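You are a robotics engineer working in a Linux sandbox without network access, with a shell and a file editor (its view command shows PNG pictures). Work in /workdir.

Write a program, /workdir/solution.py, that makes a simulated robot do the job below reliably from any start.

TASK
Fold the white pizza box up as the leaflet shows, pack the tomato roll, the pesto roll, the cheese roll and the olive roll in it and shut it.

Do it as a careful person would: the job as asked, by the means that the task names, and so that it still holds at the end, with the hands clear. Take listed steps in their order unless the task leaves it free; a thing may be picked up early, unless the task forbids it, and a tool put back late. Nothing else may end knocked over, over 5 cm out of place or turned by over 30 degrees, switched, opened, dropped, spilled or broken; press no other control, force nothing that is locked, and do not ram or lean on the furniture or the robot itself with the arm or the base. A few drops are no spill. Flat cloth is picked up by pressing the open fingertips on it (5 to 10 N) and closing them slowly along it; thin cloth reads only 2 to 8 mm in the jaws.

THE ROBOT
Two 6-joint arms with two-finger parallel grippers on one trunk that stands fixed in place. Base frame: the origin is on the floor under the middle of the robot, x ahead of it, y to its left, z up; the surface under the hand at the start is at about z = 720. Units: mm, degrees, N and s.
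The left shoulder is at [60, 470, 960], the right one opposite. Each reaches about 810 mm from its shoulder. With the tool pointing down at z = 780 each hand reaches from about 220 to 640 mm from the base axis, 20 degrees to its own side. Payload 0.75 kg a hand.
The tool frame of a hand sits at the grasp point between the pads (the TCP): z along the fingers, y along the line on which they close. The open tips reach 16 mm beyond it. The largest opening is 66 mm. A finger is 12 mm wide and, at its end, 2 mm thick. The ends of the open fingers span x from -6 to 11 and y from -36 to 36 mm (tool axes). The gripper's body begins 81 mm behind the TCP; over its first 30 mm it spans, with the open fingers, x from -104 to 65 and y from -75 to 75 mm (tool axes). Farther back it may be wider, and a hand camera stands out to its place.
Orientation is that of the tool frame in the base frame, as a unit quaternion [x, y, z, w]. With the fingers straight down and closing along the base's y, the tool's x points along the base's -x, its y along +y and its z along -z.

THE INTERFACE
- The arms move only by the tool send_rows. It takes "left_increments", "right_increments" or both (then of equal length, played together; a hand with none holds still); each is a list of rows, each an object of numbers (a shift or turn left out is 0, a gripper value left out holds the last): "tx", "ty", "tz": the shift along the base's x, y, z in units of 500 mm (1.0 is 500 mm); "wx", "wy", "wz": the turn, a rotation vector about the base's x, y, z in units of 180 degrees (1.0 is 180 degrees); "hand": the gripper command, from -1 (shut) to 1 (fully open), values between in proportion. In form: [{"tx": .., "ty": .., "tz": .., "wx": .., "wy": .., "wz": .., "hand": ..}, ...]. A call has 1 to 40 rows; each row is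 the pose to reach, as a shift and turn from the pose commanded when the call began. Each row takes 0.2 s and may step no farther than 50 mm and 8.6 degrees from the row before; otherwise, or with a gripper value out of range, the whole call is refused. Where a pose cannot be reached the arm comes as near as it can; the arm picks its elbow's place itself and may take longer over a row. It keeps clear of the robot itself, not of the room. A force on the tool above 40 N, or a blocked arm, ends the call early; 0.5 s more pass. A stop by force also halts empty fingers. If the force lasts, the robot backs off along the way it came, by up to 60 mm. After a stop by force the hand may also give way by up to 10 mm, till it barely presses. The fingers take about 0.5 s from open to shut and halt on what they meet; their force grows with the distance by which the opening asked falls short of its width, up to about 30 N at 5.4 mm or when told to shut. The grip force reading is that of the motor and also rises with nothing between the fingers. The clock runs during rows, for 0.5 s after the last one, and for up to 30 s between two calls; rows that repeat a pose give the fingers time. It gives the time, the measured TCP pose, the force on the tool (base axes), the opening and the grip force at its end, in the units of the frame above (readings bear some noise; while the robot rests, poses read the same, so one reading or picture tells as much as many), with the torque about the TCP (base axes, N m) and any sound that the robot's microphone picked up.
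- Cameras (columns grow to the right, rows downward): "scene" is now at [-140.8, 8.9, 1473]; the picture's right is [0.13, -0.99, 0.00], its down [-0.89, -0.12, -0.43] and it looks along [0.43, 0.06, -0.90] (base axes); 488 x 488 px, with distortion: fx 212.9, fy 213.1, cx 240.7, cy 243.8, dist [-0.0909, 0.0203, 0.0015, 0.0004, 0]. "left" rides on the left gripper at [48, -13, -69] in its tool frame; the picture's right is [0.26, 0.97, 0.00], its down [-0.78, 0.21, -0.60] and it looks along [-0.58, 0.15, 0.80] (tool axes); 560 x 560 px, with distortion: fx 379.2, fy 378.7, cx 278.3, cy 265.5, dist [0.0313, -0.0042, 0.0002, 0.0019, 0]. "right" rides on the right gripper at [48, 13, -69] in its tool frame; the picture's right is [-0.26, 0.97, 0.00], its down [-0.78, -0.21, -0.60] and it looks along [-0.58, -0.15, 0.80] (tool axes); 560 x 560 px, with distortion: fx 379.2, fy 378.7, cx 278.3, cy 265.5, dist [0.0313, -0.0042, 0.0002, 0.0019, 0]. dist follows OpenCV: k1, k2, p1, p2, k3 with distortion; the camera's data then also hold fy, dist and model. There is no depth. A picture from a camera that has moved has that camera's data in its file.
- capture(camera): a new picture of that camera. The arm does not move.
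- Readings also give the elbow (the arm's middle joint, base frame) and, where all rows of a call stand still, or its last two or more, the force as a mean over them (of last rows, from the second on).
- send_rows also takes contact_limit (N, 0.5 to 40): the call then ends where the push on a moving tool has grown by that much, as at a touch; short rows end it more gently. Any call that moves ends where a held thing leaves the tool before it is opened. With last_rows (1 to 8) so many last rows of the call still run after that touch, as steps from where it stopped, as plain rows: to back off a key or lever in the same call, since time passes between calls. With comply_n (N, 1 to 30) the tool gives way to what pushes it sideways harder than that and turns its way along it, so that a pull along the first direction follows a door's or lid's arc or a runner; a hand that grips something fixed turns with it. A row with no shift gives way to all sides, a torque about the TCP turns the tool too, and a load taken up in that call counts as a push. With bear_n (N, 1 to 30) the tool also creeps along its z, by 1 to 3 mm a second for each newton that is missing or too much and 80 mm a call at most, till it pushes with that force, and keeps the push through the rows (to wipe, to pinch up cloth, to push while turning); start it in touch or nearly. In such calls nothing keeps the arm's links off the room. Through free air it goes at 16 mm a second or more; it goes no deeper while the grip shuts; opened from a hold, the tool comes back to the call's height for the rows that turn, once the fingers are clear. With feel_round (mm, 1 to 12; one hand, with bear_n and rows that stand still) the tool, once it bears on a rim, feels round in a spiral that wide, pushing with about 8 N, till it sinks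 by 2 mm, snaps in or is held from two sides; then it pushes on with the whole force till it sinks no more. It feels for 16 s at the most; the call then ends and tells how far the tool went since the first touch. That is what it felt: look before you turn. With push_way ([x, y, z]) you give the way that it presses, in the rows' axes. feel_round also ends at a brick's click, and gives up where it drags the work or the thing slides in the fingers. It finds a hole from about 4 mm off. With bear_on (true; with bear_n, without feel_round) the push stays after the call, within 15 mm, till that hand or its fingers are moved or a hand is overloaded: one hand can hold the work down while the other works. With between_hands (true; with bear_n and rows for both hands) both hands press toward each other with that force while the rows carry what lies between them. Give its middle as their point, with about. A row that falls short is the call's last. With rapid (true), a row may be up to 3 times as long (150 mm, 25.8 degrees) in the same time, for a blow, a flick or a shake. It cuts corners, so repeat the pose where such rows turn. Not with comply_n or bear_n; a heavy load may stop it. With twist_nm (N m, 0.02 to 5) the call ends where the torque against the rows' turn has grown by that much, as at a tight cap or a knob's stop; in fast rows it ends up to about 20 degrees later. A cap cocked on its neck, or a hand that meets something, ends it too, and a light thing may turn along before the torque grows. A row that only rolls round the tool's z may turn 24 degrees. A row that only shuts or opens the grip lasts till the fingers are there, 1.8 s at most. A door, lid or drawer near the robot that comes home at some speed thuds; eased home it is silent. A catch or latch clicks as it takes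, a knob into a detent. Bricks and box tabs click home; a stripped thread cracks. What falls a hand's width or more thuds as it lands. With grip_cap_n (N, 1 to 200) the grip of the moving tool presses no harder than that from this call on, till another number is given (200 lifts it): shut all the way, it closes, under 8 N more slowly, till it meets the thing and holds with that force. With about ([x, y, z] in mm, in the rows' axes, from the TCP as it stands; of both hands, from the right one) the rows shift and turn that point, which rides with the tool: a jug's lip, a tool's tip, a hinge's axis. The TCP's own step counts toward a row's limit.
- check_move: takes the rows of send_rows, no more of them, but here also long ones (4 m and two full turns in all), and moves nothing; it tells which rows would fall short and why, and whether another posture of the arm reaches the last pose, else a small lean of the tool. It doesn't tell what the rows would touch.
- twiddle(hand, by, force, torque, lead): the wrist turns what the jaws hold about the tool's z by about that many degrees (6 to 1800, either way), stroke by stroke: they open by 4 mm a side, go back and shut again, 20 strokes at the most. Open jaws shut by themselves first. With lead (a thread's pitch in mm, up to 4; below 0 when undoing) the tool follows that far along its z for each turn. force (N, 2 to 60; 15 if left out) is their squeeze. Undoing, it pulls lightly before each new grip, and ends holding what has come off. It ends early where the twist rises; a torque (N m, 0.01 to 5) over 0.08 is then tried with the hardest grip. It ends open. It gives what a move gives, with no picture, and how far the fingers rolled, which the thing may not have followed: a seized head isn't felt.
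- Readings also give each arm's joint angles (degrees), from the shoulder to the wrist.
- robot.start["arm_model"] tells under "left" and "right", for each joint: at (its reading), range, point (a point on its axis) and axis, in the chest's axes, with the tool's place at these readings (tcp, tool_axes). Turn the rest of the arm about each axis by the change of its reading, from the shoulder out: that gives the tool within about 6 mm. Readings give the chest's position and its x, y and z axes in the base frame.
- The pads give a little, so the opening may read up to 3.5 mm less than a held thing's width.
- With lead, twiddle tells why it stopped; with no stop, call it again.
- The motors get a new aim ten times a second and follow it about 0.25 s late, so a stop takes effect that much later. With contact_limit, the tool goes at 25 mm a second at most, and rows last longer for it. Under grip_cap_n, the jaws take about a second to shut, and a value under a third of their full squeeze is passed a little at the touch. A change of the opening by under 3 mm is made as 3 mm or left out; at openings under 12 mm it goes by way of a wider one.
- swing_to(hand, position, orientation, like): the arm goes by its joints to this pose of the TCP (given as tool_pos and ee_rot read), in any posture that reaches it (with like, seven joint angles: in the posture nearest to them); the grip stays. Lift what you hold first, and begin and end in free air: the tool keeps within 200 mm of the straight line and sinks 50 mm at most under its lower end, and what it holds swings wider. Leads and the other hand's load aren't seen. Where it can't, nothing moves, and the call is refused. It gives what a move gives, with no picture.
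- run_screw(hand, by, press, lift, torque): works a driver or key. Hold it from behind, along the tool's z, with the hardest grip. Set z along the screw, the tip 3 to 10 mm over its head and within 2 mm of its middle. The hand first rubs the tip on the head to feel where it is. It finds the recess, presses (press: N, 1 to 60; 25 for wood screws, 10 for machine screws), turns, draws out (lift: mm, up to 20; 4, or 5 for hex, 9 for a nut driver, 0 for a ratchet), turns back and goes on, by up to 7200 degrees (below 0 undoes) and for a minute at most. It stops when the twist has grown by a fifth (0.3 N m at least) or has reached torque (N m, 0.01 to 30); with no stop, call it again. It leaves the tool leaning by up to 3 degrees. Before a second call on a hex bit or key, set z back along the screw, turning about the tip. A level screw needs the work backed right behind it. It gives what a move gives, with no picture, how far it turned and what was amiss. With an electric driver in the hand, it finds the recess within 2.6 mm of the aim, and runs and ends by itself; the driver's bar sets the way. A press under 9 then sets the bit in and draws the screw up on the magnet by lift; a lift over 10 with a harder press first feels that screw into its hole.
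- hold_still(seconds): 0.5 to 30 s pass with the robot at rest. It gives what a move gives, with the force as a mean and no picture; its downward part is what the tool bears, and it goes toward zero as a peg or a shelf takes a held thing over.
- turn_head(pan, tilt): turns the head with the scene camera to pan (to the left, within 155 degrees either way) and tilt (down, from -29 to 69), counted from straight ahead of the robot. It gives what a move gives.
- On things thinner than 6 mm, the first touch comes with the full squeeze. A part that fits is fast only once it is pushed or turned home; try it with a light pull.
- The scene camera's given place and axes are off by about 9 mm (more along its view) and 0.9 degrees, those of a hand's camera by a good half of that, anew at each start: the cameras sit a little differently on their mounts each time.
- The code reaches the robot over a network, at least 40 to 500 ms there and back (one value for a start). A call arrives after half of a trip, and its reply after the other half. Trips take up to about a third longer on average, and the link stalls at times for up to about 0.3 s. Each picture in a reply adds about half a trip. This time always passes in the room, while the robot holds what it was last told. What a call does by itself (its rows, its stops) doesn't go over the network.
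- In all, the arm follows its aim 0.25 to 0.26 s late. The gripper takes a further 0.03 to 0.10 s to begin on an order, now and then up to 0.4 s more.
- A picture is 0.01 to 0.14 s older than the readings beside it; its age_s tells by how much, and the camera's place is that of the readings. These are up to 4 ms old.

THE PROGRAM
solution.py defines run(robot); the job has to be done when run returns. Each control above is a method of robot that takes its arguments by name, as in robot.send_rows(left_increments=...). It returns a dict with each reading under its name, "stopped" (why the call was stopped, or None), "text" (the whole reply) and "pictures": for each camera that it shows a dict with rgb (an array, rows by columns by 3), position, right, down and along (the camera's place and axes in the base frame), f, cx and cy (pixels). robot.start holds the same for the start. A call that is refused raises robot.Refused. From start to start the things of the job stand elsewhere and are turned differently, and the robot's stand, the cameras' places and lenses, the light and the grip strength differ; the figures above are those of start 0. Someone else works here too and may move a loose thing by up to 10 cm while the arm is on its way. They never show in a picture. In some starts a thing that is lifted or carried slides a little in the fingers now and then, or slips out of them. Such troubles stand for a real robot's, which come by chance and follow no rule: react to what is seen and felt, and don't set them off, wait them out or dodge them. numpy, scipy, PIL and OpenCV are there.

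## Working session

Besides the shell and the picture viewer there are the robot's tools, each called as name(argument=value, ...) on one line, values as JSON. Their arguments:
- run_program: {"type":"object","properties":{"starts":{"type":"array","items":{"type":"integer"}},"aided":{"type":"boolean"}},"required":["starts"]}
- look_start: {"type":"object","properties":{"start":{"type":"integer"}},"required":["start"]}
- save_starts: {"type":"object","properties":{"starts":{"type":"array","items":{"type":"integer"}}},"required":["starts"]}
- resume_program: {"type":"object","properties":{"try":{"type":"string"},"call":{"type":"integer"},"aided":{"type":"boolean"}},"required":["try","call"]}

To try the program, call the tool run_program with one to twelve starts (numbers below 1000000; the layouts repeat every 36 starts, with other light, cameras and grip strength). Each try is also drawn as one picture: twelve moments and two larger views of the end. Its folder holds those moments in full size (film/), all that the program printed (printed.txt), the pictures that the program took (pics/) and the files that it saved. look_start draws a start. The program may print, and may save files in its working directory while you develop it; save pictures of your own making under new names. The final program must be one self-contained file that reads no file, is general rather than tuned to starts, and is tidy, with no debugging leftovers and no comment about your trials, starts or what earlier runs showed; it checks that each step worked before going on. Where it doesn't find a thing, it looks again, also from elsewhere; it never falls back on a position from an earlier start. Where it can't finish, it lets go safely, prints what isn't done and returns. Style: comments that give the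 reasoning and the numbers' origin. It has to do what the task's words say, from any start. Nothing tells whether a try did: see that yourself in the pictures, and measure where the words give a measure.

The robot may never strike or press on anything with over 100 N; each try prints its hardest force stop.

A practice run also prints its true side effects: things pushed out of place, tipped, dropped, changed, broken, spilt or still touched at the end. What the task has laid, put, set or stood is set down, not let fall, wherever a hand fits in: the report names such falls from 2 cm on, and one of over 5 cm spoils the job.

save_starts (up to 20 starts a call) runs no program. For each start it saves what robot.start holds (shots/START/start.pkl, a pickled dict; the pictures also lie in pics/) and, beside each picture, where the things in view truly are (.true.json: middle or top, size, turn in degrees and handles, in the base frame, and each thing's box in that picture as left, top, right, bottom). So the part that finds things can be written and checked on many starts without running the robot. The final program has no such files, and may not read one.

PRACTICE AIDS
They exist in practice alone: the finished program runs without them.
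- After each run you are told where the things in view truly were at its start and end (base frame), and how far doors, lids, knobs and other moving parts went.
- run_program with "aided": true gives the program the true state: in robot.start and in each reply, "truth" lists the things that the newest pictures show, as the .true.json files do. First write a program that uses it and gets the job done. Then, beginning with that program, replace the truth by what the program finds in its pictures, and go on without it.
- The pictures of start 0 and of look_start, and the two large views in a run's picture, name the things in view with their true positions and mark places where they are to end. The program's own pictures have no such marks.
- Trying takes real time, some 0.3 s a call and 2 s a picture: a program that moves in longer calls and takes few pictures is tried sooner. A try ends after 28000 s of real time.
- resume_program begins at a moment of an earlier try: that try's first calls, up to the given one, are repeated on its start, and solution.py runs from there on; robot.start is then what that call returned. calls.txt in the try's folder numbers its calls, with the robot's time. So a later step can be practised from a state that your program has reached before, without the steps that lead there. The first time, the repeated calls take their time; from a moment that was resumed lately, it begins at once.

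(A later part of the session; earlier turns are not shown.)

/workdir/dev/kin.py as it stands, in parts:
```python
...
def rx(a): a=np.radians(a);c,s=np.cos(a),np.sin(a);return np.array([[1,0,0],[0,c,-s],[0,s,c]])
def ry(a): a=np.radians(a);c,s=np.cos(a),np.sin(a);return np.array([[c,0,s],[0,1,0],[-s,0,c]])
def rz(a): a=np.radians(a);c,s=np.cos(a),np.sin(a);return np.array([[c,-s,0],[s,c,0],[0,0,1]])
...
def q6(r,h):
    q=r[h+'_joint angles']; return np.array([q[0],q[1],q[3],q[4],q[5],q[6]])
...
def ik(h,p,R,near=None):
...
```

run_program(starts=[0], aided=true)

```text
start 0: the program ran to its end; ended at 230 s after 161 calls; force stops 0; side effects: none; picture: runs/005_start0/film.png
truly, at the start (base frame, mm): white pizza box middle [465.0, 350.0, 721.0], turned 6.0 degrees; tomato roll middle [543.0, -3.0, 742.0], turned -38.0 degrees; white pizza box inside top [465.0, 351.0, 723.0], turned 6.0 degrees; pesto roll middle [472.0, 52.0, 742.0], turned 42.0 degrees; cheese roll middle [484.0, -79.0, 742.0], turned 122.0 degrees; olive roll middle [413.0, -23.0, 742.0], turned -158.0 degrees; white pizza box back wall middle [453.0, 469.0, 721.0], turned to -0.0 degrees (shut 90.0, open 0.0); white pizza box left side middle [341.0, 337.0, 721.0], turned to 0.0 degrees (shut 90.0, open 0.0); white pizza box left back ear middle [329.0, 456.0, 721.0], turned to 0.0 degrees (shut 90.0, open 0.0); white pizza box front wall middle [477.0, 230.0, 721.0], turned to -0.0 degrees (shut 90.0, open 0.0); white pizza box right side middle [589.0, 362.0, 721.0], turned to 0.0 degrees (shut 90.0, open 0.0); white pizza box right back ear middle [577.0, 481.0, 721.0], turned to 0.0 degrees (shut 90.0, open 0.0); white pizza box wall top middle [480.0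, 202.0, 721.0], turned to -0.0 degrees (shut 90.0, open 0.0); white pizza box left front ear middle [353.0, 218.0, 721.0], turned to -0.0 degrees (shut 90.0, open 0.0); white pizza box lid middle [442.0, 583.0, 721.0], turned to 0.0 degrees (shut 90.0, open 0.0); white pizza box inner wall middle [483.0, 173.0, 721.0], turned to -0.0 degrees (shut 90.0, open 0.0)
truly, at the end (base frame, mm): white pizza box middle [465.0, 350.0, 721.0], turned 6.0 degrees; tomato roll middle [543.0, -3.0, 742.0], turned -38.0 degrees; white pizza box inside top [465.0, 351.0, 723.0], turned 6.0 degrees; pesto roll middle [472.0, 52.0, 742.0], turned 42.0 degrees; cheese roll middle [484.0, -79.0, 742.0], turned 122.0 degrees; olive roll middle [413.0, -23.0, 742.0], turned -158.0 degrees; white pizza box left side middle [341.0, 337.0, 721.0], turned to 0.0 degrees (shut 90.0, open 0.0); white pizza box back wall middle [453.0, 469.0, 721.0], turned to -0.0 degrees (shut 90.0, open 0.0); white pizza box front wall middle [477.0, 230.0, 721.0], turned to -0.0 degrees (shut 90.0, open 0.0); white pizza box left back ear middle [329.0, 456.0, 721.0], turned to 0.0 degrees (shut 90.0, open 0.0); white pizza box right side middle [589.0, 362.0, 721.0], turned to 0.0 degrees (shut 90.0, open 0.0); white pizza box wall top middle [480.0, 202.0, 721.0], turned to -0.0 degrees (shut 90.0, open 0.0); white pizza box left front ear middle [353.0, 218.0, 721.0], turned to -0.0 degrees (shut 90.0, open 0.0); white pizza box inner wall middle [483.0, 173.0, 721.0], turned to -0.0 degrees (shut 90.0, open 0.0); white pizza box right front ear middle [601.0, 243.0, 721.0], turned to -0.0 degrees (shut 90.0, open 0.0); white pizza box lid middle [442.0, 583.0, 721.0], turned to 0.0 degrees (shut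 90.0, open 0.0)
truly, parts that move: white pizza box back wall turns from 90 (shut) to 0 (open) degrees: -0 at the start, -0 to -0 on the way, -0 at the end; white pizza box left side turns from 90 (shut) to 0 (open) degrees: 0 at the start, 0 to 0 on the way, 0 at the end; white pizza box left back ear turns from 90 (shut) to 0 (open) degrees: 0 at the start, 0 to 0 on the way, 0 at the end; white pizza box front wall turns from 90 (shut) to 0 (open) degrees: -0 at the start, -0 to -0 on the way, -0 at the end; white pizza box right side turns from 90 (shut) to 0 (open) degrees: 0 at the start, 0 to 0 on the way, 0 at the end; white pizza box right back ear turns from 90 (shut) to 0 (open) degrees: 0 at the start, 0 to 0 on the way, 0 at the end; white pizza box wall top turns from 90 (shut) to 0 (open) degrees: -0 at the start, -0 to -0 on the way, -0 at the end; white pizza box left front ear turns from 90 (shut) to 0 (open) degrees: -0 at the start, -0 to -0 on the way, -0 at the end
/workdir/runs/005_start0 True
```

```bash
cd /workdir; ls runs; ls runs/005*
```

```text
002_start1
004_start0
005_start0
calls.txt
film
film.png
log.pkl
pics
printed.txt
solution.py
```

```bash
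cd /workdir; cat > dev/a1.py <<'E'
import sys;sys.path.insert(0,'/workdir/dev')
from kin import *
import pickle
np.set_printoptions(precision=2,suppress=True,linewidth=170)
L=pickle.load(open('runs/005_start0/log.pkl','rb'))
qp=None;qcp=None
k=0
for kind,h,c,r in L:
    if kind!='go' or h!='left': continue
    q=q6(r,h); qc=ik(h,*c,q)
    if qp is not None and k<46: print('dqc',(qc-qcp).round(1),'moved',(q-qp).round(1),'err',(q-qc).round(2),(r['left_tool_pos']-c[0]).round(1))
    qp,qcp=q,qc;k+=1
import cv2
ims=[cv2.rotate(r['pictures'][h]['rgb'][:,:,::-1],cv2.ROTATE_180) for kind,h,c,r in L if kind=='cap' and h=='left']
print(len(ims))
ims=ims[-6:]
cv2.imwrite('v/a.png',np.vstack([np.hstack(ims[r*3:r*3+3]) for r in range(2)]))
print([t['name'] for t in L[-3][3]['truth']['things']] if isinstance(L[-3][3]['truth'],dict) else [t['name'] for t in L[-3][3]['truth']])
E
python3 dev/a1.py
```

```text
dqc [ 0.  -0.2 -0.2  0.   0.4  0.2] moved [0.  0.  0.  0.  0.1 0. ] err [ 0.   -0.53  0.77 -0.18 -0.68  0.02] [-1.4  0.4  0.1]
dqc [ 0.  -0.2 -0.2  0.   0.4  0.2] moved [0.  0.  0.  0.1 0.5 0.3] err [ 0.   -0.29  0.96 -0.12 -0.58  0.16] [-2.5  0.7 -1.9]
dqc [ 0.  -0.2 -0.2  0.   0.4  0.2] moved [ 0.   0.  -0.1  0.   0.3  0.1] err [ 0.   -0.06  1.05 -0.15 -0.67  0.09] [-3.3  0.9 -3.7]
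dqc [ 0.  -0.2 -0.2  0.   0.4  0.2] moved [ 0.   0.  -0.1  0.1  0.4  0.2] err [ 0.    0.17  1.15 -0.09 -0.67  0.13] [-3.9  0.6 -5.8]
dqc [ 0.  -0.2 -0.2  0.   0.4  0.2] moved [ 0.   0.  -0.4  0.   0.4  0.2] err [ 0.    0.4   0.96 -0.13 -0.68  0.16] [-2.9  0.6 -7. ]
dqc [ 0.   0.2  0.2 -0.  -0.4 -0.2] moved [0. 0. 0. 0. 0. 0.] err [ 0.    0.17  0.75 -0.09 -0.27  0.33] [-2.9  0.6 -4. ]
dqc [ 0.   0.2  0.2 -0.  -0.4 -0.2] moved [ 0.   0.   0.   0.  -0.4 -0.1] err [ 0.   -0.06  0.55 -0.05 -0.27  0.39] [-1.9  0.3 -1.6]
dqc [ 0.   0.2  0.2 -0.  -0.4 -0.2] moved [ 0.   0.   0.   0.  -0.4 -0.1] err [ 0.   -0.29  0.36 -0.02 -0.28  0.46] [-0.7  0.3  0.8]
dqc [ 0.   0.2  0.2 -0.  -0.4 -0.2] moved [ 0.   0.   0.   0.  -0.3 -0.1] err [ 0.   -0.53  0.17  0.02 -0.18  0.52] [-0.   0.3  2.9]
dqc [ 0.   0.2  0.2 -0.  -0.4 -0.2] moved [ 0.   0.   0.3  0.  -0.6 -0.2] err [ 0.   -0.77  0.29  0.05 -0.39  0.48] [ 0.6 -0.2  4. ]
dqc [ 0.   0.2  0.2 -0.  -0.4 -0.2] moved [ 0.   0.   0.2  0.  -0.3 -0.2] err [ 0.   -1.02  0.32  0.08 -0.3   0.44] [ 0.3 -0.2  5.7]
dqc [ 0.   0.2  0.2 -0.  -0.4 -0.2] moved [ 0.   0.2  0.2  0.  -0.3 -0.1] err [ 0.   -1.07  0.35  0.11 -0.21  0.5 ] [ 0.5 -0.2  6.6]
dqc [  9.4  -2.9  14.3 -10.6 -41.3  62.7] moved [  9.4  -1.2  14.  -11.4 -40.9  62.7] err [ 0.03  0.6   0.06 -0.73  0.22  0.5 ] [-2.6  2.4 -4.3]
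dqc [  3.9   0.1  -4.2 -10.   30.  -87. ] moved [  3.5  -0.1  -4.5  -8.8  29.6 -87.6] err [-0.41  0.42 -0.23  0.51 -0.14 -0.08] [ 0.7  0.4 -2. ]
dqc [-20.3 -26.8  44.4 -17.3 -57.2 -35.3] moved [-20.2 -26.3  44.  -15.9 -56.  -37.1] err [-0.28  0.94 -0.66  1.87  1.08 -1.9 ] [-2.5 -1.2 -3.8]
dqc [ 0.   0.4 -0.6  0.1  0.2 -0.1] moved [0.  0.  0.1 0.  0.  0. ] err [-0.32  0.52  0.08  1.78  0.87 -1.83] [-5.6 -1.2 -3.8]
dqc [ 0.   0.4 -0.6  0.1  0.2 -0.1] moved [-0.2  0.  -0.3  0.7  0.  -0.9] err [-0.55  0.09  0.42  2.4   0.65 -2.66] [-6.9 -1.2 -2.9]
dqc [ 0.   0.4 -0.6  0.1  0.2 -0.1] moved [ 0.   0.  -0.8  0.   0.3  0. ] err [-0.58 -0.33  0.27  2.31  0.73 -2.58] [-5.5 -0.7 -0.2]
dqc [ 0.   0.4 -0.6  0.1  0.2 -0.1] moved [ 0.   0.  -0.6  0.   0.2  0. ] err [-0.61 -0.75  0.32  2.22  0.71 -2.51] [-4.7 -0.5  2.4]
dqc [ 0.   0.4 -0.7  0.1  0.2 -0.1] moved [ 0.   0.2 -0.7  0.   0.2  0. ] err [-0.64 -0.98  0.27  2.14  0.68 -2.43] [-3.6  0.1  4.2]
dqc [-0.  -0.4  0.7 -0.1 -0.2  0.1] moved [ 0.   0.   0.   0.   0.  -0.1] err [-0.61 -0.55 -0.38  2.22  0.91 -2.61] [-0.6  0.1  4.2]
dqc [-0.  -0.4  0.6 -0.1 -0.2  0.1] moved [ 0.   0.   0.6  0.  -0.1  0. ] err [-0.58 -0.13 -0.43  2.31  1.03 -2.68] [-1.6 -0.1  1.6]
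dqc [-0.  -0.4  0.6 -0.1 -0.2  0.1] moved [ 0.   0.   0.5  0.  -0.1  0. ] err [-0.55  0.29 -0.58  2.4   1.15 -2.76] [-1.8 -0.5 -0.1]
dqc [-0.  -0.4  0.6 -0.1 -0.2  0.1] moved [ 0.   0.   0.7 -0.1 -0.3  0.1] err [-0.52  0.72 -0.52  2.38  1.07 -2.73] [-2.9 -0.7 -2.9]
dqc [-0.  -0.4  0.6 -0.1 -0.2  0.1] moved [ 0.  -0.5  0.8  0.  -0.2  0. ] err [-0.48  0.64 -0.36  2.47  1.08 -2.8 ] [-3.8 -1.1 -3.2]
dqc [-0.  -0.4  0.6 -0.1 -0.2  0.1] moved [ 0.  -0.4  0.4  0.  -0.1  0. ] err [-0.45  0.67 -0.6   2.55  1.19 -2.88] [-2.7 -1.3 -2.4]
dqc [-0.  -0.4  0.6 -0.1 -0.2  0.1] moved [-0.1 -0.5  0.6 -0.1 -0.1  0. ] err [-0.52  0.59 -0.64  2.54  1.3  -2.95] [-2.8 -1.1 -2.1]
dqc [ -7.2  17.5 -24.7  46.8  26.2 112.4] moved [ -6.   16.4 -24.5  42.7  25.4 116.7] err [ 0.66 -0.55 -0.4  -1.52  0.52  1.31] [-0.3 -1.1  4. ]
dqc [ 28.4 -26.6  22.8 -40.1  -7.7 -35.2] moved [ 27.7 -25.8  23.2 -38.6  -7.9 -36.5] err [-0.07  0.29 -0.03 -0.03  0.34  0.03] [-1.3  1.  -0.6]
dqc [-11.4  30.  -26.7 -10.8   3.2 -99.7] moved [ -11.7   29.4  -27.    -9.2    3.8 -101.4] err [-0.38 -0.34 -0.29  1.59  0.93 -1.66] [-2.5 -0.9  2.8]
dqc [-0.4 -0.   0.1 -0.1 -0.1 -0.3] moved [-0.4  0.   0.   0.   0.  -0.3] err [-0.37 -0.29 -0.38  1.66  1.07 -1.62] [-2.5 -1.2  3. ]
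dqc [-0.4 -0.   0.1 -0.1 -0.1 -0.3] moved [-0.3  0.   0.   0.   0.  -0.2] err [-0.26 -0.25 -0.46  1.73  1.21 -1.48] [-2.3 -1.5  3.2]
dqc [-0.4 -0.   0.1 -0.1 -0.1 -0.3] moved [-0.5  0.   0.  -0.1 -0.1 -0.5] err [-0.35 -0.21 -0.54  1.7   1.25 -1.64] [-2.4 -1.2  2.9]
dqc [-0.4 -0.   0.1 -0.1 -0.1 -0.3] moved [-0.3  0.   0.  -0.1 -0.1 -0.2] err [-0.24 -0.17 -0.61  1.66  1.29 -1.49] [-1.8 -1.8  3.1]
dqc [-0.4 -0.   0.1 -0.1 -0.1 -0.3] moved [-0.5  0.   0.   0.  -0.1 -0.5] err [-0.33 -0.14 -0.67  1.73  1.33 -1.65] [-1.5 -1.3  3.1]
dqc [ 0.4  0.  -0.1  0.1  0.1  0.3] moved [0.1 0.  0.  0.  0.  0.1] err [-0.64 -0.17 -0.61  1.66  1.19 -1.89] [-1.4  0.6  3. ]
dqc [ 0.4  0.  -0.1  0.1  0.1  0.3] moved [0.4 0.  0.  0.  0.  0.4] err [-0.65 -0.21 -0.54  1.6   1.05 -1.84] [-1.3  0.9  2.9]
dqc [ 0.4  0.  -0.1  0.1  0.1  0.3] moved [0.5 0.  0.  0.  0.1 0.3] err [-0.56 -0.25 -0.46  1.53  1.01 -1.88] [-1.5  0.7  3. ]
dqc [ 0.4  0.  -0.1  0.1  0.1  0.3] moved [0.3 0.  0.  0.  0.  0.3] err [-0.67 -0.29 -0.38  1.46  0.87 -1.92] [-1.7  1.6  3.1]
dqc [ 0.4  0.  -0.1  0.1  0.1  0.3] moved [0.5 0.  0.  0.1 0.1 0.4] err [-0.58 -0.34 -0.29  1.49  0.83 -1.86] [-1.8  1.   3.1]
dqc [ 0.4  0.  -0.1  0.1  0.1  0.3] moved [0.4 0.  0.  0.  0.2 0.4] err [-0.59 -0.39 -0.2   1.42  0.88 -1.8 ] [-2.5  0.8  3.1]
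dqc [ 0.4  0.1 -0.1  0.1  0.1  0.3] moved [0.4 0.  0.  0.1 0.1 0.4] err [-0.6  -0.44 -0.1   1.45  0.83 -1.74] [-3.   0.9  3.2]
dqc [ 19.8  -6.2   0.3   9.8  15.2 121.9] moved [ 20.3  -4.5   1.    7.8  14.3 123.5] err [-0.05  1.3   0.61 -0.53 -0.08 -0.15] [-4.6  4.6 -9.2]
dqc [ -4.5  -8.7  12.6 -20.9  -0.5 -84.2] moved [ -4.6  -9.2  11.3 -19.1   0.1 -85.4] err [-0.12  0.78 -0.67  1.3   0.56 -1.33] [-1.7 -2.4 -2.9]
dqc [-17.8 -27.2  27.   22.4 -35.6 -15.3] moved [-18.1 -27.7  26.8  23.4 -34.5 -16.5] err [-0.45  0.25 -0.84  2.32  1.65 -2.57] [-1.1 -1.7  1.5]
30
['white pizza box', 'tomato roll', 'white pizza box inside', 'pesto roll', 'cheese roll', 'olive roll', 'white pizza box left side', 'white pizza box back wall', 'white pizza box front wall', 'white pizza box right side', 'white pizza box left back ear', 'white pizza box wall top', 'white pizza box left front ear', 'white pizza box inner wall', 'white pizza box right back ear', 'white pizza box right front ear']
```

View /workdir/v/a.png

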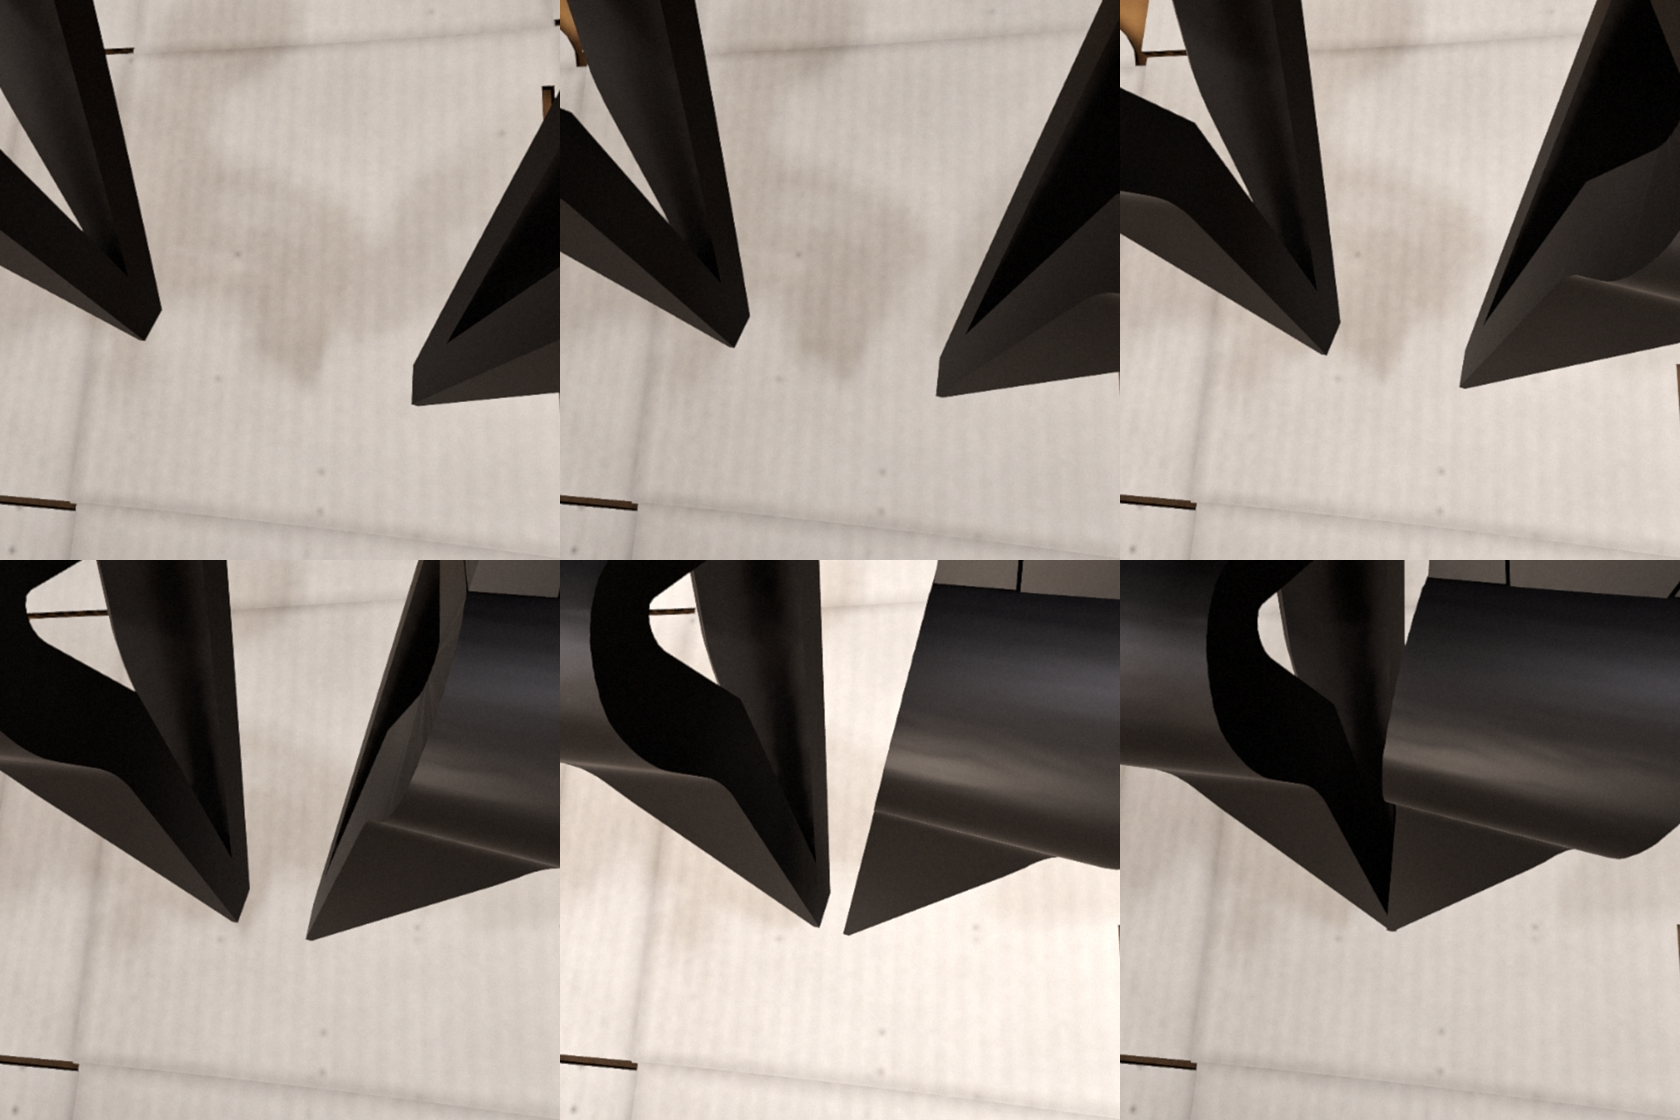

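```bash
cd /workdir; cat > dev/a2.py <<'E'
import json,glob,numpy as np,collections
np.set_printoptions(precision=2,suppress=True,linewidth=170)
A=collections.defaultdict(list)
for s in range(36):
    T={}
    for f in glob.glob(f'shots/{s}/pics/*.true.json'):
        for t in json.load(open(f))['things']: T[t['name'].replace('white pizza box','').strip()]=t
    if 'left side' not in T or 'right side' not in T or 'inner wall' not in T: continue
    c=np.array(T['']['centre']); d=np.array(T['right side']['centre'])-T['left side']['centre']
    e=np.array(T.get('lid',T.get('back wall'))['centre'])-T['inner wall']['centre']
    a=(np.arctan2(d[1],d[0])*250+np.arctan2(-e[0],e[1])*400)/650
    R=np.array([[np.cos(a),np.sin(a),0],[-np.sin(a),np.cos(a),0],[0,0,1]])
    for k,t in T.items():
        if 'pivot' in t:
            A[k+' c'].append(R@(t['centre']-c));A[k+' p'].append(R@(t['pivot']-c))
            if 'handles' in t: A[k+' h'].append(R@(t['handles'][0]-c))
for k in sorted(A): print(k,len(A[k]),np.mean(A[k],0)[:2],np.std(A[k],0)[:2])
E
python3 dev/a2.py
cat > dev/a3.py <<'E'
import sys;sys.path.insert(0,'/workdir/dev')
from kin import *
import pickle,cv2
L=pickle.load(open('runs/005_start0/log.pkl','rb'))
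P=[r['pictures'][h] for kind,h,c,r in L if kind=='cap' and h=='left'][:24]
ims=[cv2.resize(p['rgb'][:,:,::-1],(280,280),interpolation=cv2.INTER_AREA) for p in P]
cv2.imwrite('v/a.png',np.vstack([np.hstack(ims[r*6:r*6+6]) for r in range(4)]))
E
python3 dev/a3.py
```

```text
Traceback (most recent call last):
  File "/workdir/dev/a2.py", line 10, in <module>
    e=np.array(T.get('lid',T.get('back wall'))['centre'])-T['inner wall']['centre']
               ~~~~~~~~~~~~~~~~~~~~~~~~~~~~~~~^^^^^^^^^^
TypeError: 'NoneType' object is not subscriptable
```

View /workdir/v/a.png

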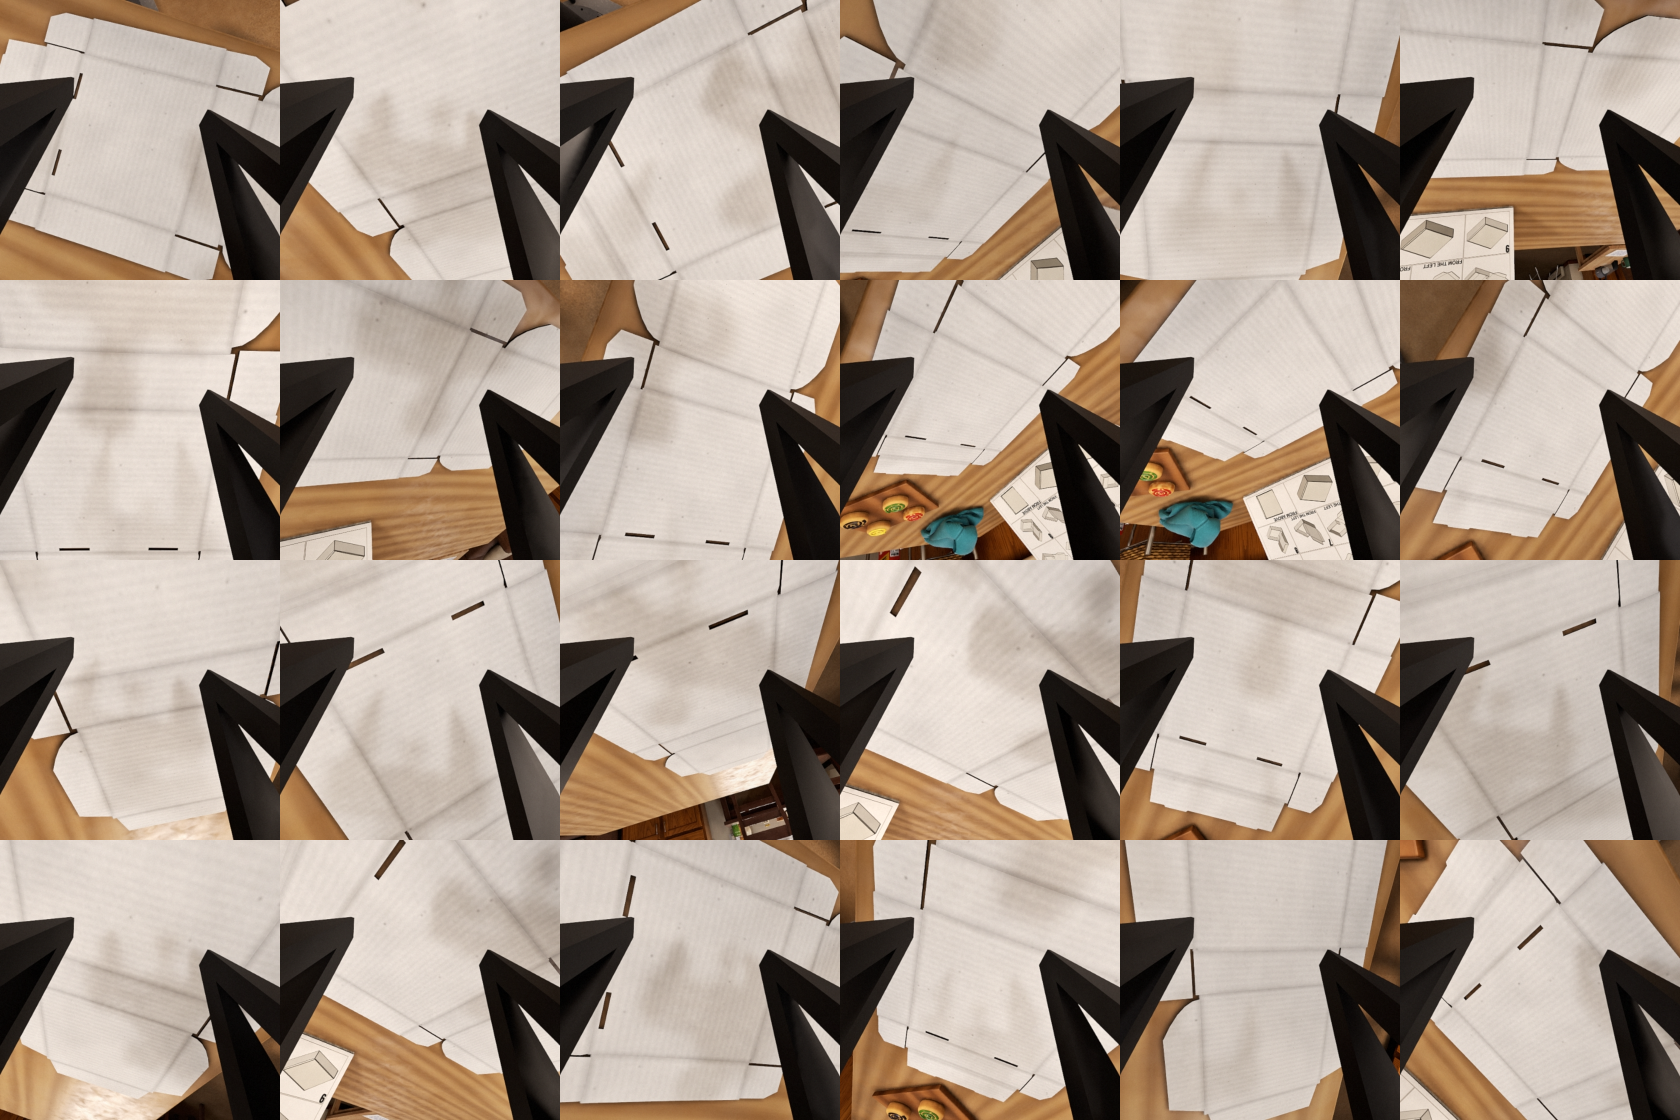

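```bash
cd /workdir; sed -i "s/or 'inner wall' not in T/or 'inner wall' not in T or 'back wall' not in T/" dev/a2.py; python3 dev/a2.py
cat > dev/cam.py <<'E'
import numpy as np, cv2
def project(pic,P,pose=None):
    c,M=pose if pose is not None else cam_pose(pic)
    X=(np.asarray(P,float)-c)@M
    z=np.where(X[...,2]>5,X[...,2],np.nan); x,y=X[...,0]/z,X[...,1]/z
    k1,k2,p1,p2,_=pic['dist']; r=x*x+y*y; r=np.where(r<2.6,r,np.nan); d=1+k1*r+k2*r*r
    return np.stack([pic['f']*(x*d+2*p1*x*y+p2*(r+2*x*x))+pic['cx'],pic['fy']*(y*d+p1*(r+2*y*y)+2*p2*x*y)+pic['cy']],-1)
def cam_pose(pic):
    u,_,v=np.linalg.svd(np.array([pic['right'],pic['down'],pic['along']]).T)
    return np.array(pic['position'],float),u@v
def rays(pic,uv):
    K=np.array([[pic['f'],0,pic['cx']],[0,pic['fy'],pic['cy']],[0,0,1]])
    n=cv2.undistortPoints(np.asarray(uv,float).reshape(-1,1,2),K,np.asarray(pic['dist'],float)).reshape(-1,2)
    return np.c_[n,np.ones(len(n))]
E
cat > dev/a4.py <<'E'
import sys;sys.path.insert(0,'/workdir/dev')
from kin import *; from cam import *
import json
def load(f):
    p=json.load(open(f+'.json')); p['rgb']=cv2.imread(f+'.png')[:,:,::-1]; return p
out=[]
for n in ('015','018','020','022'):
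    p=load(f'runs/004_start0/pics/{n}_left')
    v,u=np.meshgrid(np.arange(400,-230,-.75),np.arange(175,-175,-.75))
    P=np.stack([u,v,0*u+3],-1)@rz(5.6).T+[465,350,720]
    m=np.nan_to_num(project(p,P),nan=-1).astype(np.float32)
    out.append(cv2.remap(p['rgb'][:,:,::-1].copy(),m[...,0],m[...,1],cv2.INTER_CUBIC))
cv2.imwrite('v/a.png',np.vstack([np.hstack(out[:2]),np.hstack(out[2:])]))
E
python3 dev/a4.py
```

```text
back wall c 31 [  0.17 119.77] [0.44 0.36]
back wall p 31 [ 0.05 94.08] [0.45 0.41]
front wall c 31 [   0.08 -119.8 ] [0.48 0.42]
front wall p 31 [  0.07 -94.11] [0.37 0.39]
inner wall c 31 [   0.06 -177.02] [0.46 0.47]
inner wall h 31 [   0.14 -194.23] [0.5  0.45]
inner wall p 31 [   0.13 -151.98] [0.46 0.46]
left back ear c 27 [-124.5   119.17] [0.46 0.35]
left back ear h 27 [-114.15  141.25] [0.45 0.41]
left back ear p 27 [-125.1    90.67] [0.42 0.51]
left front ear c 29 [-124.37 -120.05] [0.43 0.42]
left front ear h 29 [-114.14 -142.83] [0.44 0.39]
left front ear p 29 [-125.02  -90.75] [0.41 0.47]
left lid wing c 2 [-114.64  237.25] [0.3  0.04]
left lid wing h 2 [-129.55  248.95] [0.12 0.45]
left lid wing p 2 [-94.34 234.26] [0.2  0.06]
left side c 31 [-124.59   -0.07] [0.38 0.29]
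left side p 31 [-98.85   0.  ] [0.45 0.4 ]
lid c 2 [ -0.01 234.25] [0.38 0.11]
lid p 2 [  0.38 144.87] [0.07 0.19]
right back ear c 9 [124.38 119.42] [0.42 0.32]
right back ear h 9 [120.29 141.24] [0.34 0.41]
right back ear p 9 [125.21  90.59] [0.38 0.46]
right front ear c 24 [ 124.59 -119.86] [0.38 0.4 ]
right front ear h 24 [ 120.41 -142.51] [0.48 0.41]
right front ear p 24 [125.38 -90.64] [0.4  0.38]
right side c 31 [124.82   0.07] [0.42 0.35]
right side p 31 [99.06  0.07] [0.39 0.37]
wall top c 31 [   0.11 -148.67] [0.44 0.41]
wall top p 31 [   0.04 -145.12] [0.49 0.4 ]
```

View /workdir/v/a.png

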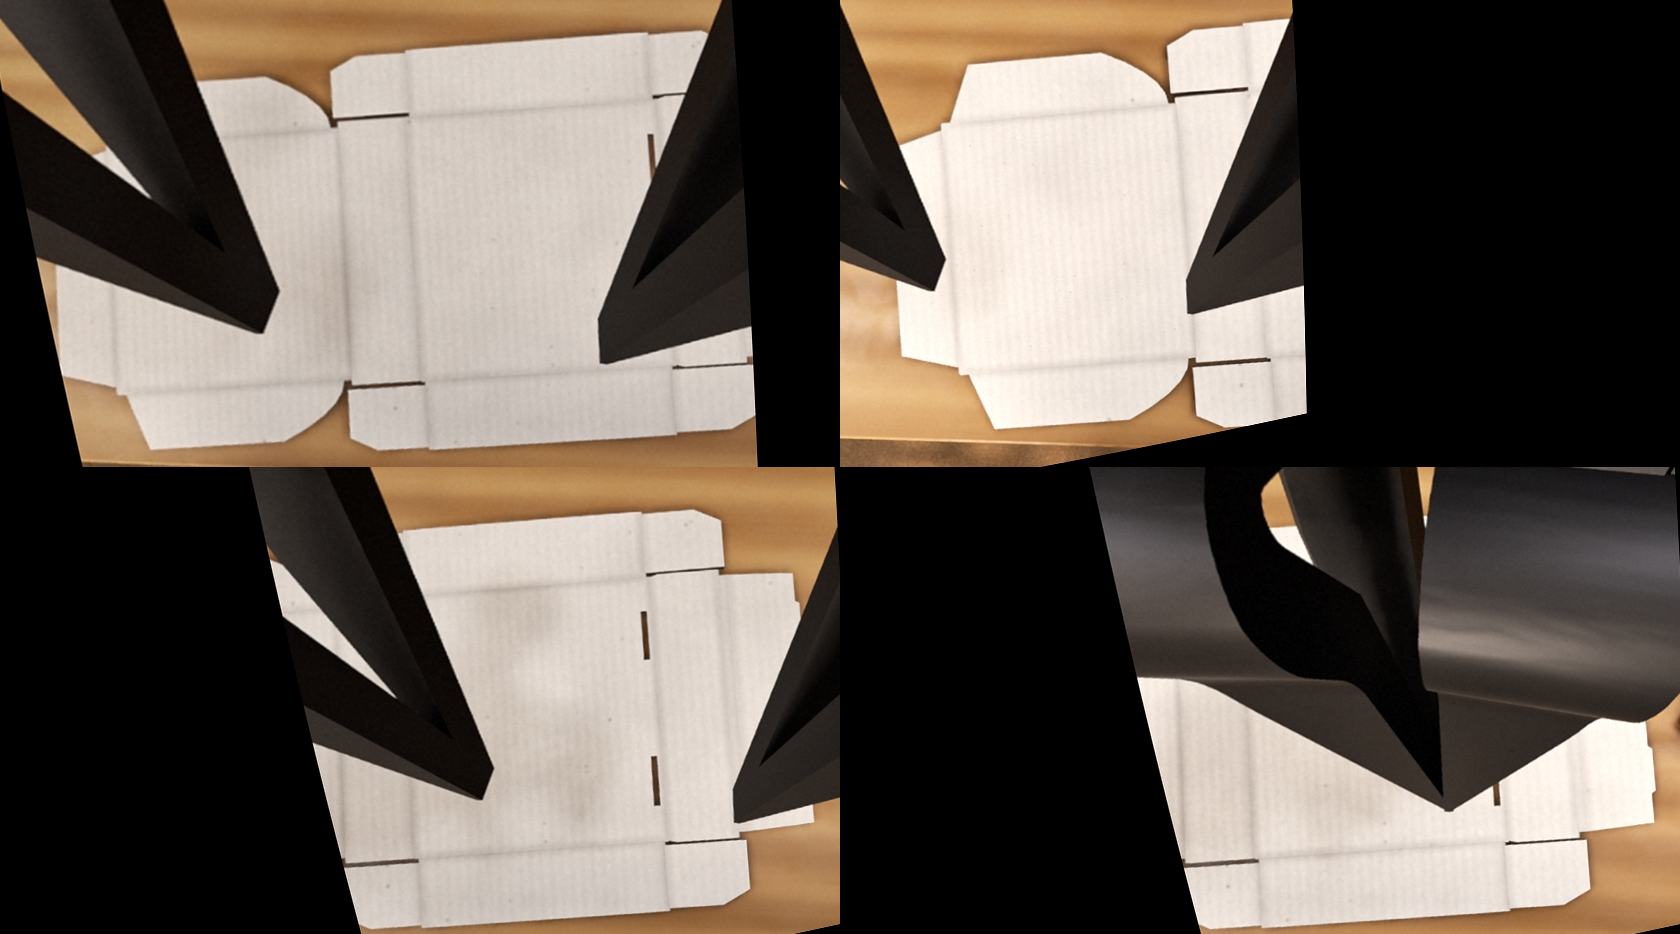

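```bash
cd /workdir; cat > dev/fit0.py <<'E'
import sys;sys.path.insert(0,'/workdir/dev')
from kin import *; from cam import *
from scipy.optimize import least_squares
from scipy.ndimage import map_coordinates
import pickle,json
HALF=[(0,-202),(37.5,-202),(37.5,-205),(72.5,-205),(72.5,-202),(94,-202),(94,-146),(99,-146),(99,-94),(101.5,-91),(101.5,-149),(140,-149),(149,-129),(149,-91),(150.3,-91),(150.3,91),(149,91),(149,129),(140,148),(101.5,148),(101.5,91),(99,94),(99,145),(94.3,145),(94.3,148),(105,151),(120,166),(136,194),(136,298),(94.3,315),(94.3,323),(88,323),(79,365),(0,365)]
SLOT=[(37,-84.5),(73,-84.5),(73,-89),(37,-89),(37,-84.5)]
def samples(polys,step=4):
    P=[];N=[];I=[];k=0
    for poly in polys:
        for a,b in zip(poly[:-1],poly[1:]):
            a=np.array(a,float);b=np.array(b,float);L=np.linalg.norm(b-a);k+=1
            if L<8: continue
            for t in np.linspace(3/L,1-3/L,max(2,int(L/step))):
                p=a+(b-a)*t;n=np.array([b[1]-a[1],a[0]-b[0]])/L
                for s in (1,-1): P.append([s*p[0],p[1],3]);N.append([s*n[0],n[1],0]);I.append(k)
    return np.array(P),np.array(N),np.array(I)
def fit(p,pose,P,N,ranges=(40,25,12,6,4,3)):
    img=cv2.GaussianBlur(p['rgb'][...,2].astype(np.float32),(0,0),.8)
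    dark=(cv2.GaussianBlur(p['rgb'].max(2),(0,0),1)<75).astype(np.uint8)
    dark=cv2.dilate(cv2.morphologyEx(dark,cv2.MORPH_OPEN,np.ones((9,9))),np.ones((9,9)))
    c,M=pose
    for rg in ranges:
        a=project(p,P,(c,M));n=project(p,P+N*.5,(c,M))-a
        t=project(p,P+np.cross(N,[0,0,1])*.5,(c,M))-a; t/=np.linalg.norm(t,axis=1)[:,None]
        n=n-t*(n*t).sum(1)[:,None];sc=np.linalg.norm(n,axis=1)*2;n/=np.linalg.norm(n,axis=1)[:,None]
        ok=np.isfinite(a).all(1)&(a>3).all(1)&(a<556).all(1)
        idx=np.where(ok)[0];s=np.arange(-rg-1,rg+1.1,.5)
        S=a[idx,None]+n[idx,None]*s[:,None]
        v=map_coordinates(img,[S[...,1],S[...,0]],order=1,mode='nearest');d=map_coordinates(dark,[S[...,1],S[...,0]],order=0,mode='constant',cval=1)
        g=(v[:,:-2]-v[:,2:])*(d[:,1:-1]==0);g0=g*np.exp(-.5*(s[1:-1]/rg)**2);k=g0[:,1:-1].argmax(1)+1;r=np.arange(len(k))
        good=g[r,k]>12
        den=g[r,k-1]-2*g[r,k]+g[r,k+1];off=s[1:-1][k]+.5*np.clip(.5*(g[r,k-1]-g[r,k+1])/np.minimum(den,-1e-3),-1,1)
        idx=idx[good];T=a[idx]+n[idx]*off[good,None];nn=n[idx]
        def res(x):
            e=((project(p,P[idx],(c+x[:3],Rot.from_rotvec(x[3:]/300).as_matrix()@M))-T)*nn).sum(1)
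            return np.r_[np.nan_to_num(e),x*.02*rg/4]
        o=least_squares(res,np.zeros(6),loss='cauchy',f_scale=max(rg/6,.5));x=o.x
        c=c+x[:3];M=Rot.from_rotvec(x[3:]/300).as_matrix()@M
    return (c,M),idx,o.fun[:-6]/sc[idx],o
B=(np.array([465,350,720.]),rz(5.6))
def to_box(pose): return B[1].T@(pose[0]-B[0]),B[1].T@pose[1]
def load(f):
    p=json.load(open(f+'.json')); p['rgb']=cv2.imread(f+'.png')[:,:,::-1]; return p
if __name__=='__main__':
    P,N,I=samples([HALF,SLOT])
    L=pickle.load(open('runs/005_start0/log.pkl','rb'))
    pics=[load(f'runs/004_start0/pics/{n}_left') for n in ('015','018','020','022')]+[r['pictures'][h] for kind,h,c,r in L if kind=='cap' and h=='left'][:24]
    acc=0;wt=0
    v,u=np.meshgrid(np.arange(380,-220,-.33333),np.arange(160,-160,-.33333));G=np.stack([u,v,0*u+3],-1)
    np.set_printoptions(precision=2,suppress=True,linewidth=170)
    for p in pics:
        p0=to_box(cam_pose(p));best=None
        for a in (-3,0,3):
          for b in (-3,0,3):
            f=fit(p,(p0[0],rx(a)@ry(b)@p0[1]),P,N);sc=(np.abs(f[2])<1).sum()
            if best is None or sc>best[0]: best=(sc,f)
        pose,idx,e,o=best[1]
        print(len(idx),best[0],np.median(np.abs(e)).round(2),pose[0]-p0[0],Rot.from_matrix(pose[1]@p0[1].T).as_rotvec(degrees=True))
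        if best[0]<100: continue
        m=np.nan_to_num(project(p,G,pose),nan=-1).astype(np.float32)
        im=cv2.remap(p['rgb'][:,:,::-1].copy(),m[...,0],m[...,1],cv2.INTER_CUBIC)
        dark=cv2.dilate(cv2.morphologyEx((im.max(2)<80).astype(np.uint8),cv2.MORPH_OPEN,np.ones((21,21))),np.ones((41,41)))
        w=(dark==0)*((pose[0][2]/np.linalg.norm(G-pose[0],axis=2)**2*200)**4);acc=acc+im*w[...,None];wt=wt+w
    im=(acc/(wt[...,None]+1e-12)).astype(np.uint8);cv2.imwrite('v/mosaic.png',im)
    for s in (1,-1):
        for poly in (HALF,SLOT): cv2.polylines(im,[np.array([[(380-b)*3*8,(160-s*a)*3*8] for a,b in poly],np.int32)],False,(255,0,0),1,cv2.LINE_AA,3)
    cv2.imwrite('v/a.png',im)
E
time python3 dev/fit0.py
```

```text
363 268 0.44 [ 0.39  2.6  -3.12] [ 0.52 -1.03 -3.64]
237 190 0.45 [-1.61  2.18 -2.71] [ 0.81 -0.67 -4.46]
301 237 0.25 [ 2.4   2.48 -1.69] [ 0.53 -0.88 -4.08]
178 159 0.22 [ 1.97  4.1  -1.1 ] [ 0.2  -1.02 -4.  ]
317 252 0.33 [-2.35  1.26 -5.09] [ 0.77 -1.6  -3.67]
97 88 0.25 [-8.25  1.42 -5.14] [ 1.4  -2.48 -5.21]
124 115 0.12 [-0.56  4.65 -2.85] [-0.1  -1.15 -4.6 ]
232 170 0.42 [ 3.38 -1.24 -1.48] [ 1.69 -0.76 -5.77]
56 53 0.21 [-6.08  2.6  -4.3 ] [ 1.47 -1.25 -4.57]
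182 157 0.32 [-1.28  5.29 -7.16] [ 1.76 -2.08 -5.63]
87 84 0.34 [ 2.95 -6.8   2.54] [ 2.1  -0.21 -5.17]
197 168 0.39 [-0.3   0.14 -0.94] [ 1.33 -0.72 -5.1 ]
178 147 0.28 [ 4.01 -1.31 -1.22] [ 0.98 -0.16 -5.06]
334 232 0.57 [ 4.67 -0.09 -1.35] [ 2.32 -1.15 -5.34]
239 182 0.44 [ 1.23  2.23 -3.88] [ 1.87 -2.18 -5.58]
334 214 0.6 [ 5.17  0.72 -0.43] [ 0.93 -0.54 -5.2 ]
152 135 0.28 [-5.13 -3.2  -5.77] [ 2.52 -0.9  -4.91]
90 85 0.12 [-8.89 -4.63 -6.51] [ 2.55 -2.41 -4.24]
214 178 0.32 [-3.02 -0.16 -1.95] [ 1.51 -0.88 -4.52]
150 129 0.36 [-0.42 -0.37 -8.22] [ 2.05 -2.14 -4.96]
277 175 0.36 [3.39 1.71 0.28] [ 0.66 -0.37 -4.76]
134 125 0.14 [-5.78 -1.06 -4.83] [ 1.47 -1.82 -4.21]
127 122 0.21 [-9.95 -5.28 -8.73] [ 3.34 -1.11 -6.09]
162 135 0.43 [-5.2   1.61 -5.73] [ 1.92 -2.3  -5.43]
202 180 0.18 [-5.23  2.05 -3.88] [ 0.65 -1.64 -4.36]
257 169 0.58 [ 3.48  1.76 -1.34] [ 0.81 -0.7  -5.11]
187 157 0.28 [-6.16 -5.96 -5.43] [ 2.32 -1.46 -3.84]
207 190 0.17 [-4.49  2.15 -2.44] [ 1.75 -1.97 -4.93]
real	0m21.886s
user	0m20.845s
sys	0m1.520s
```

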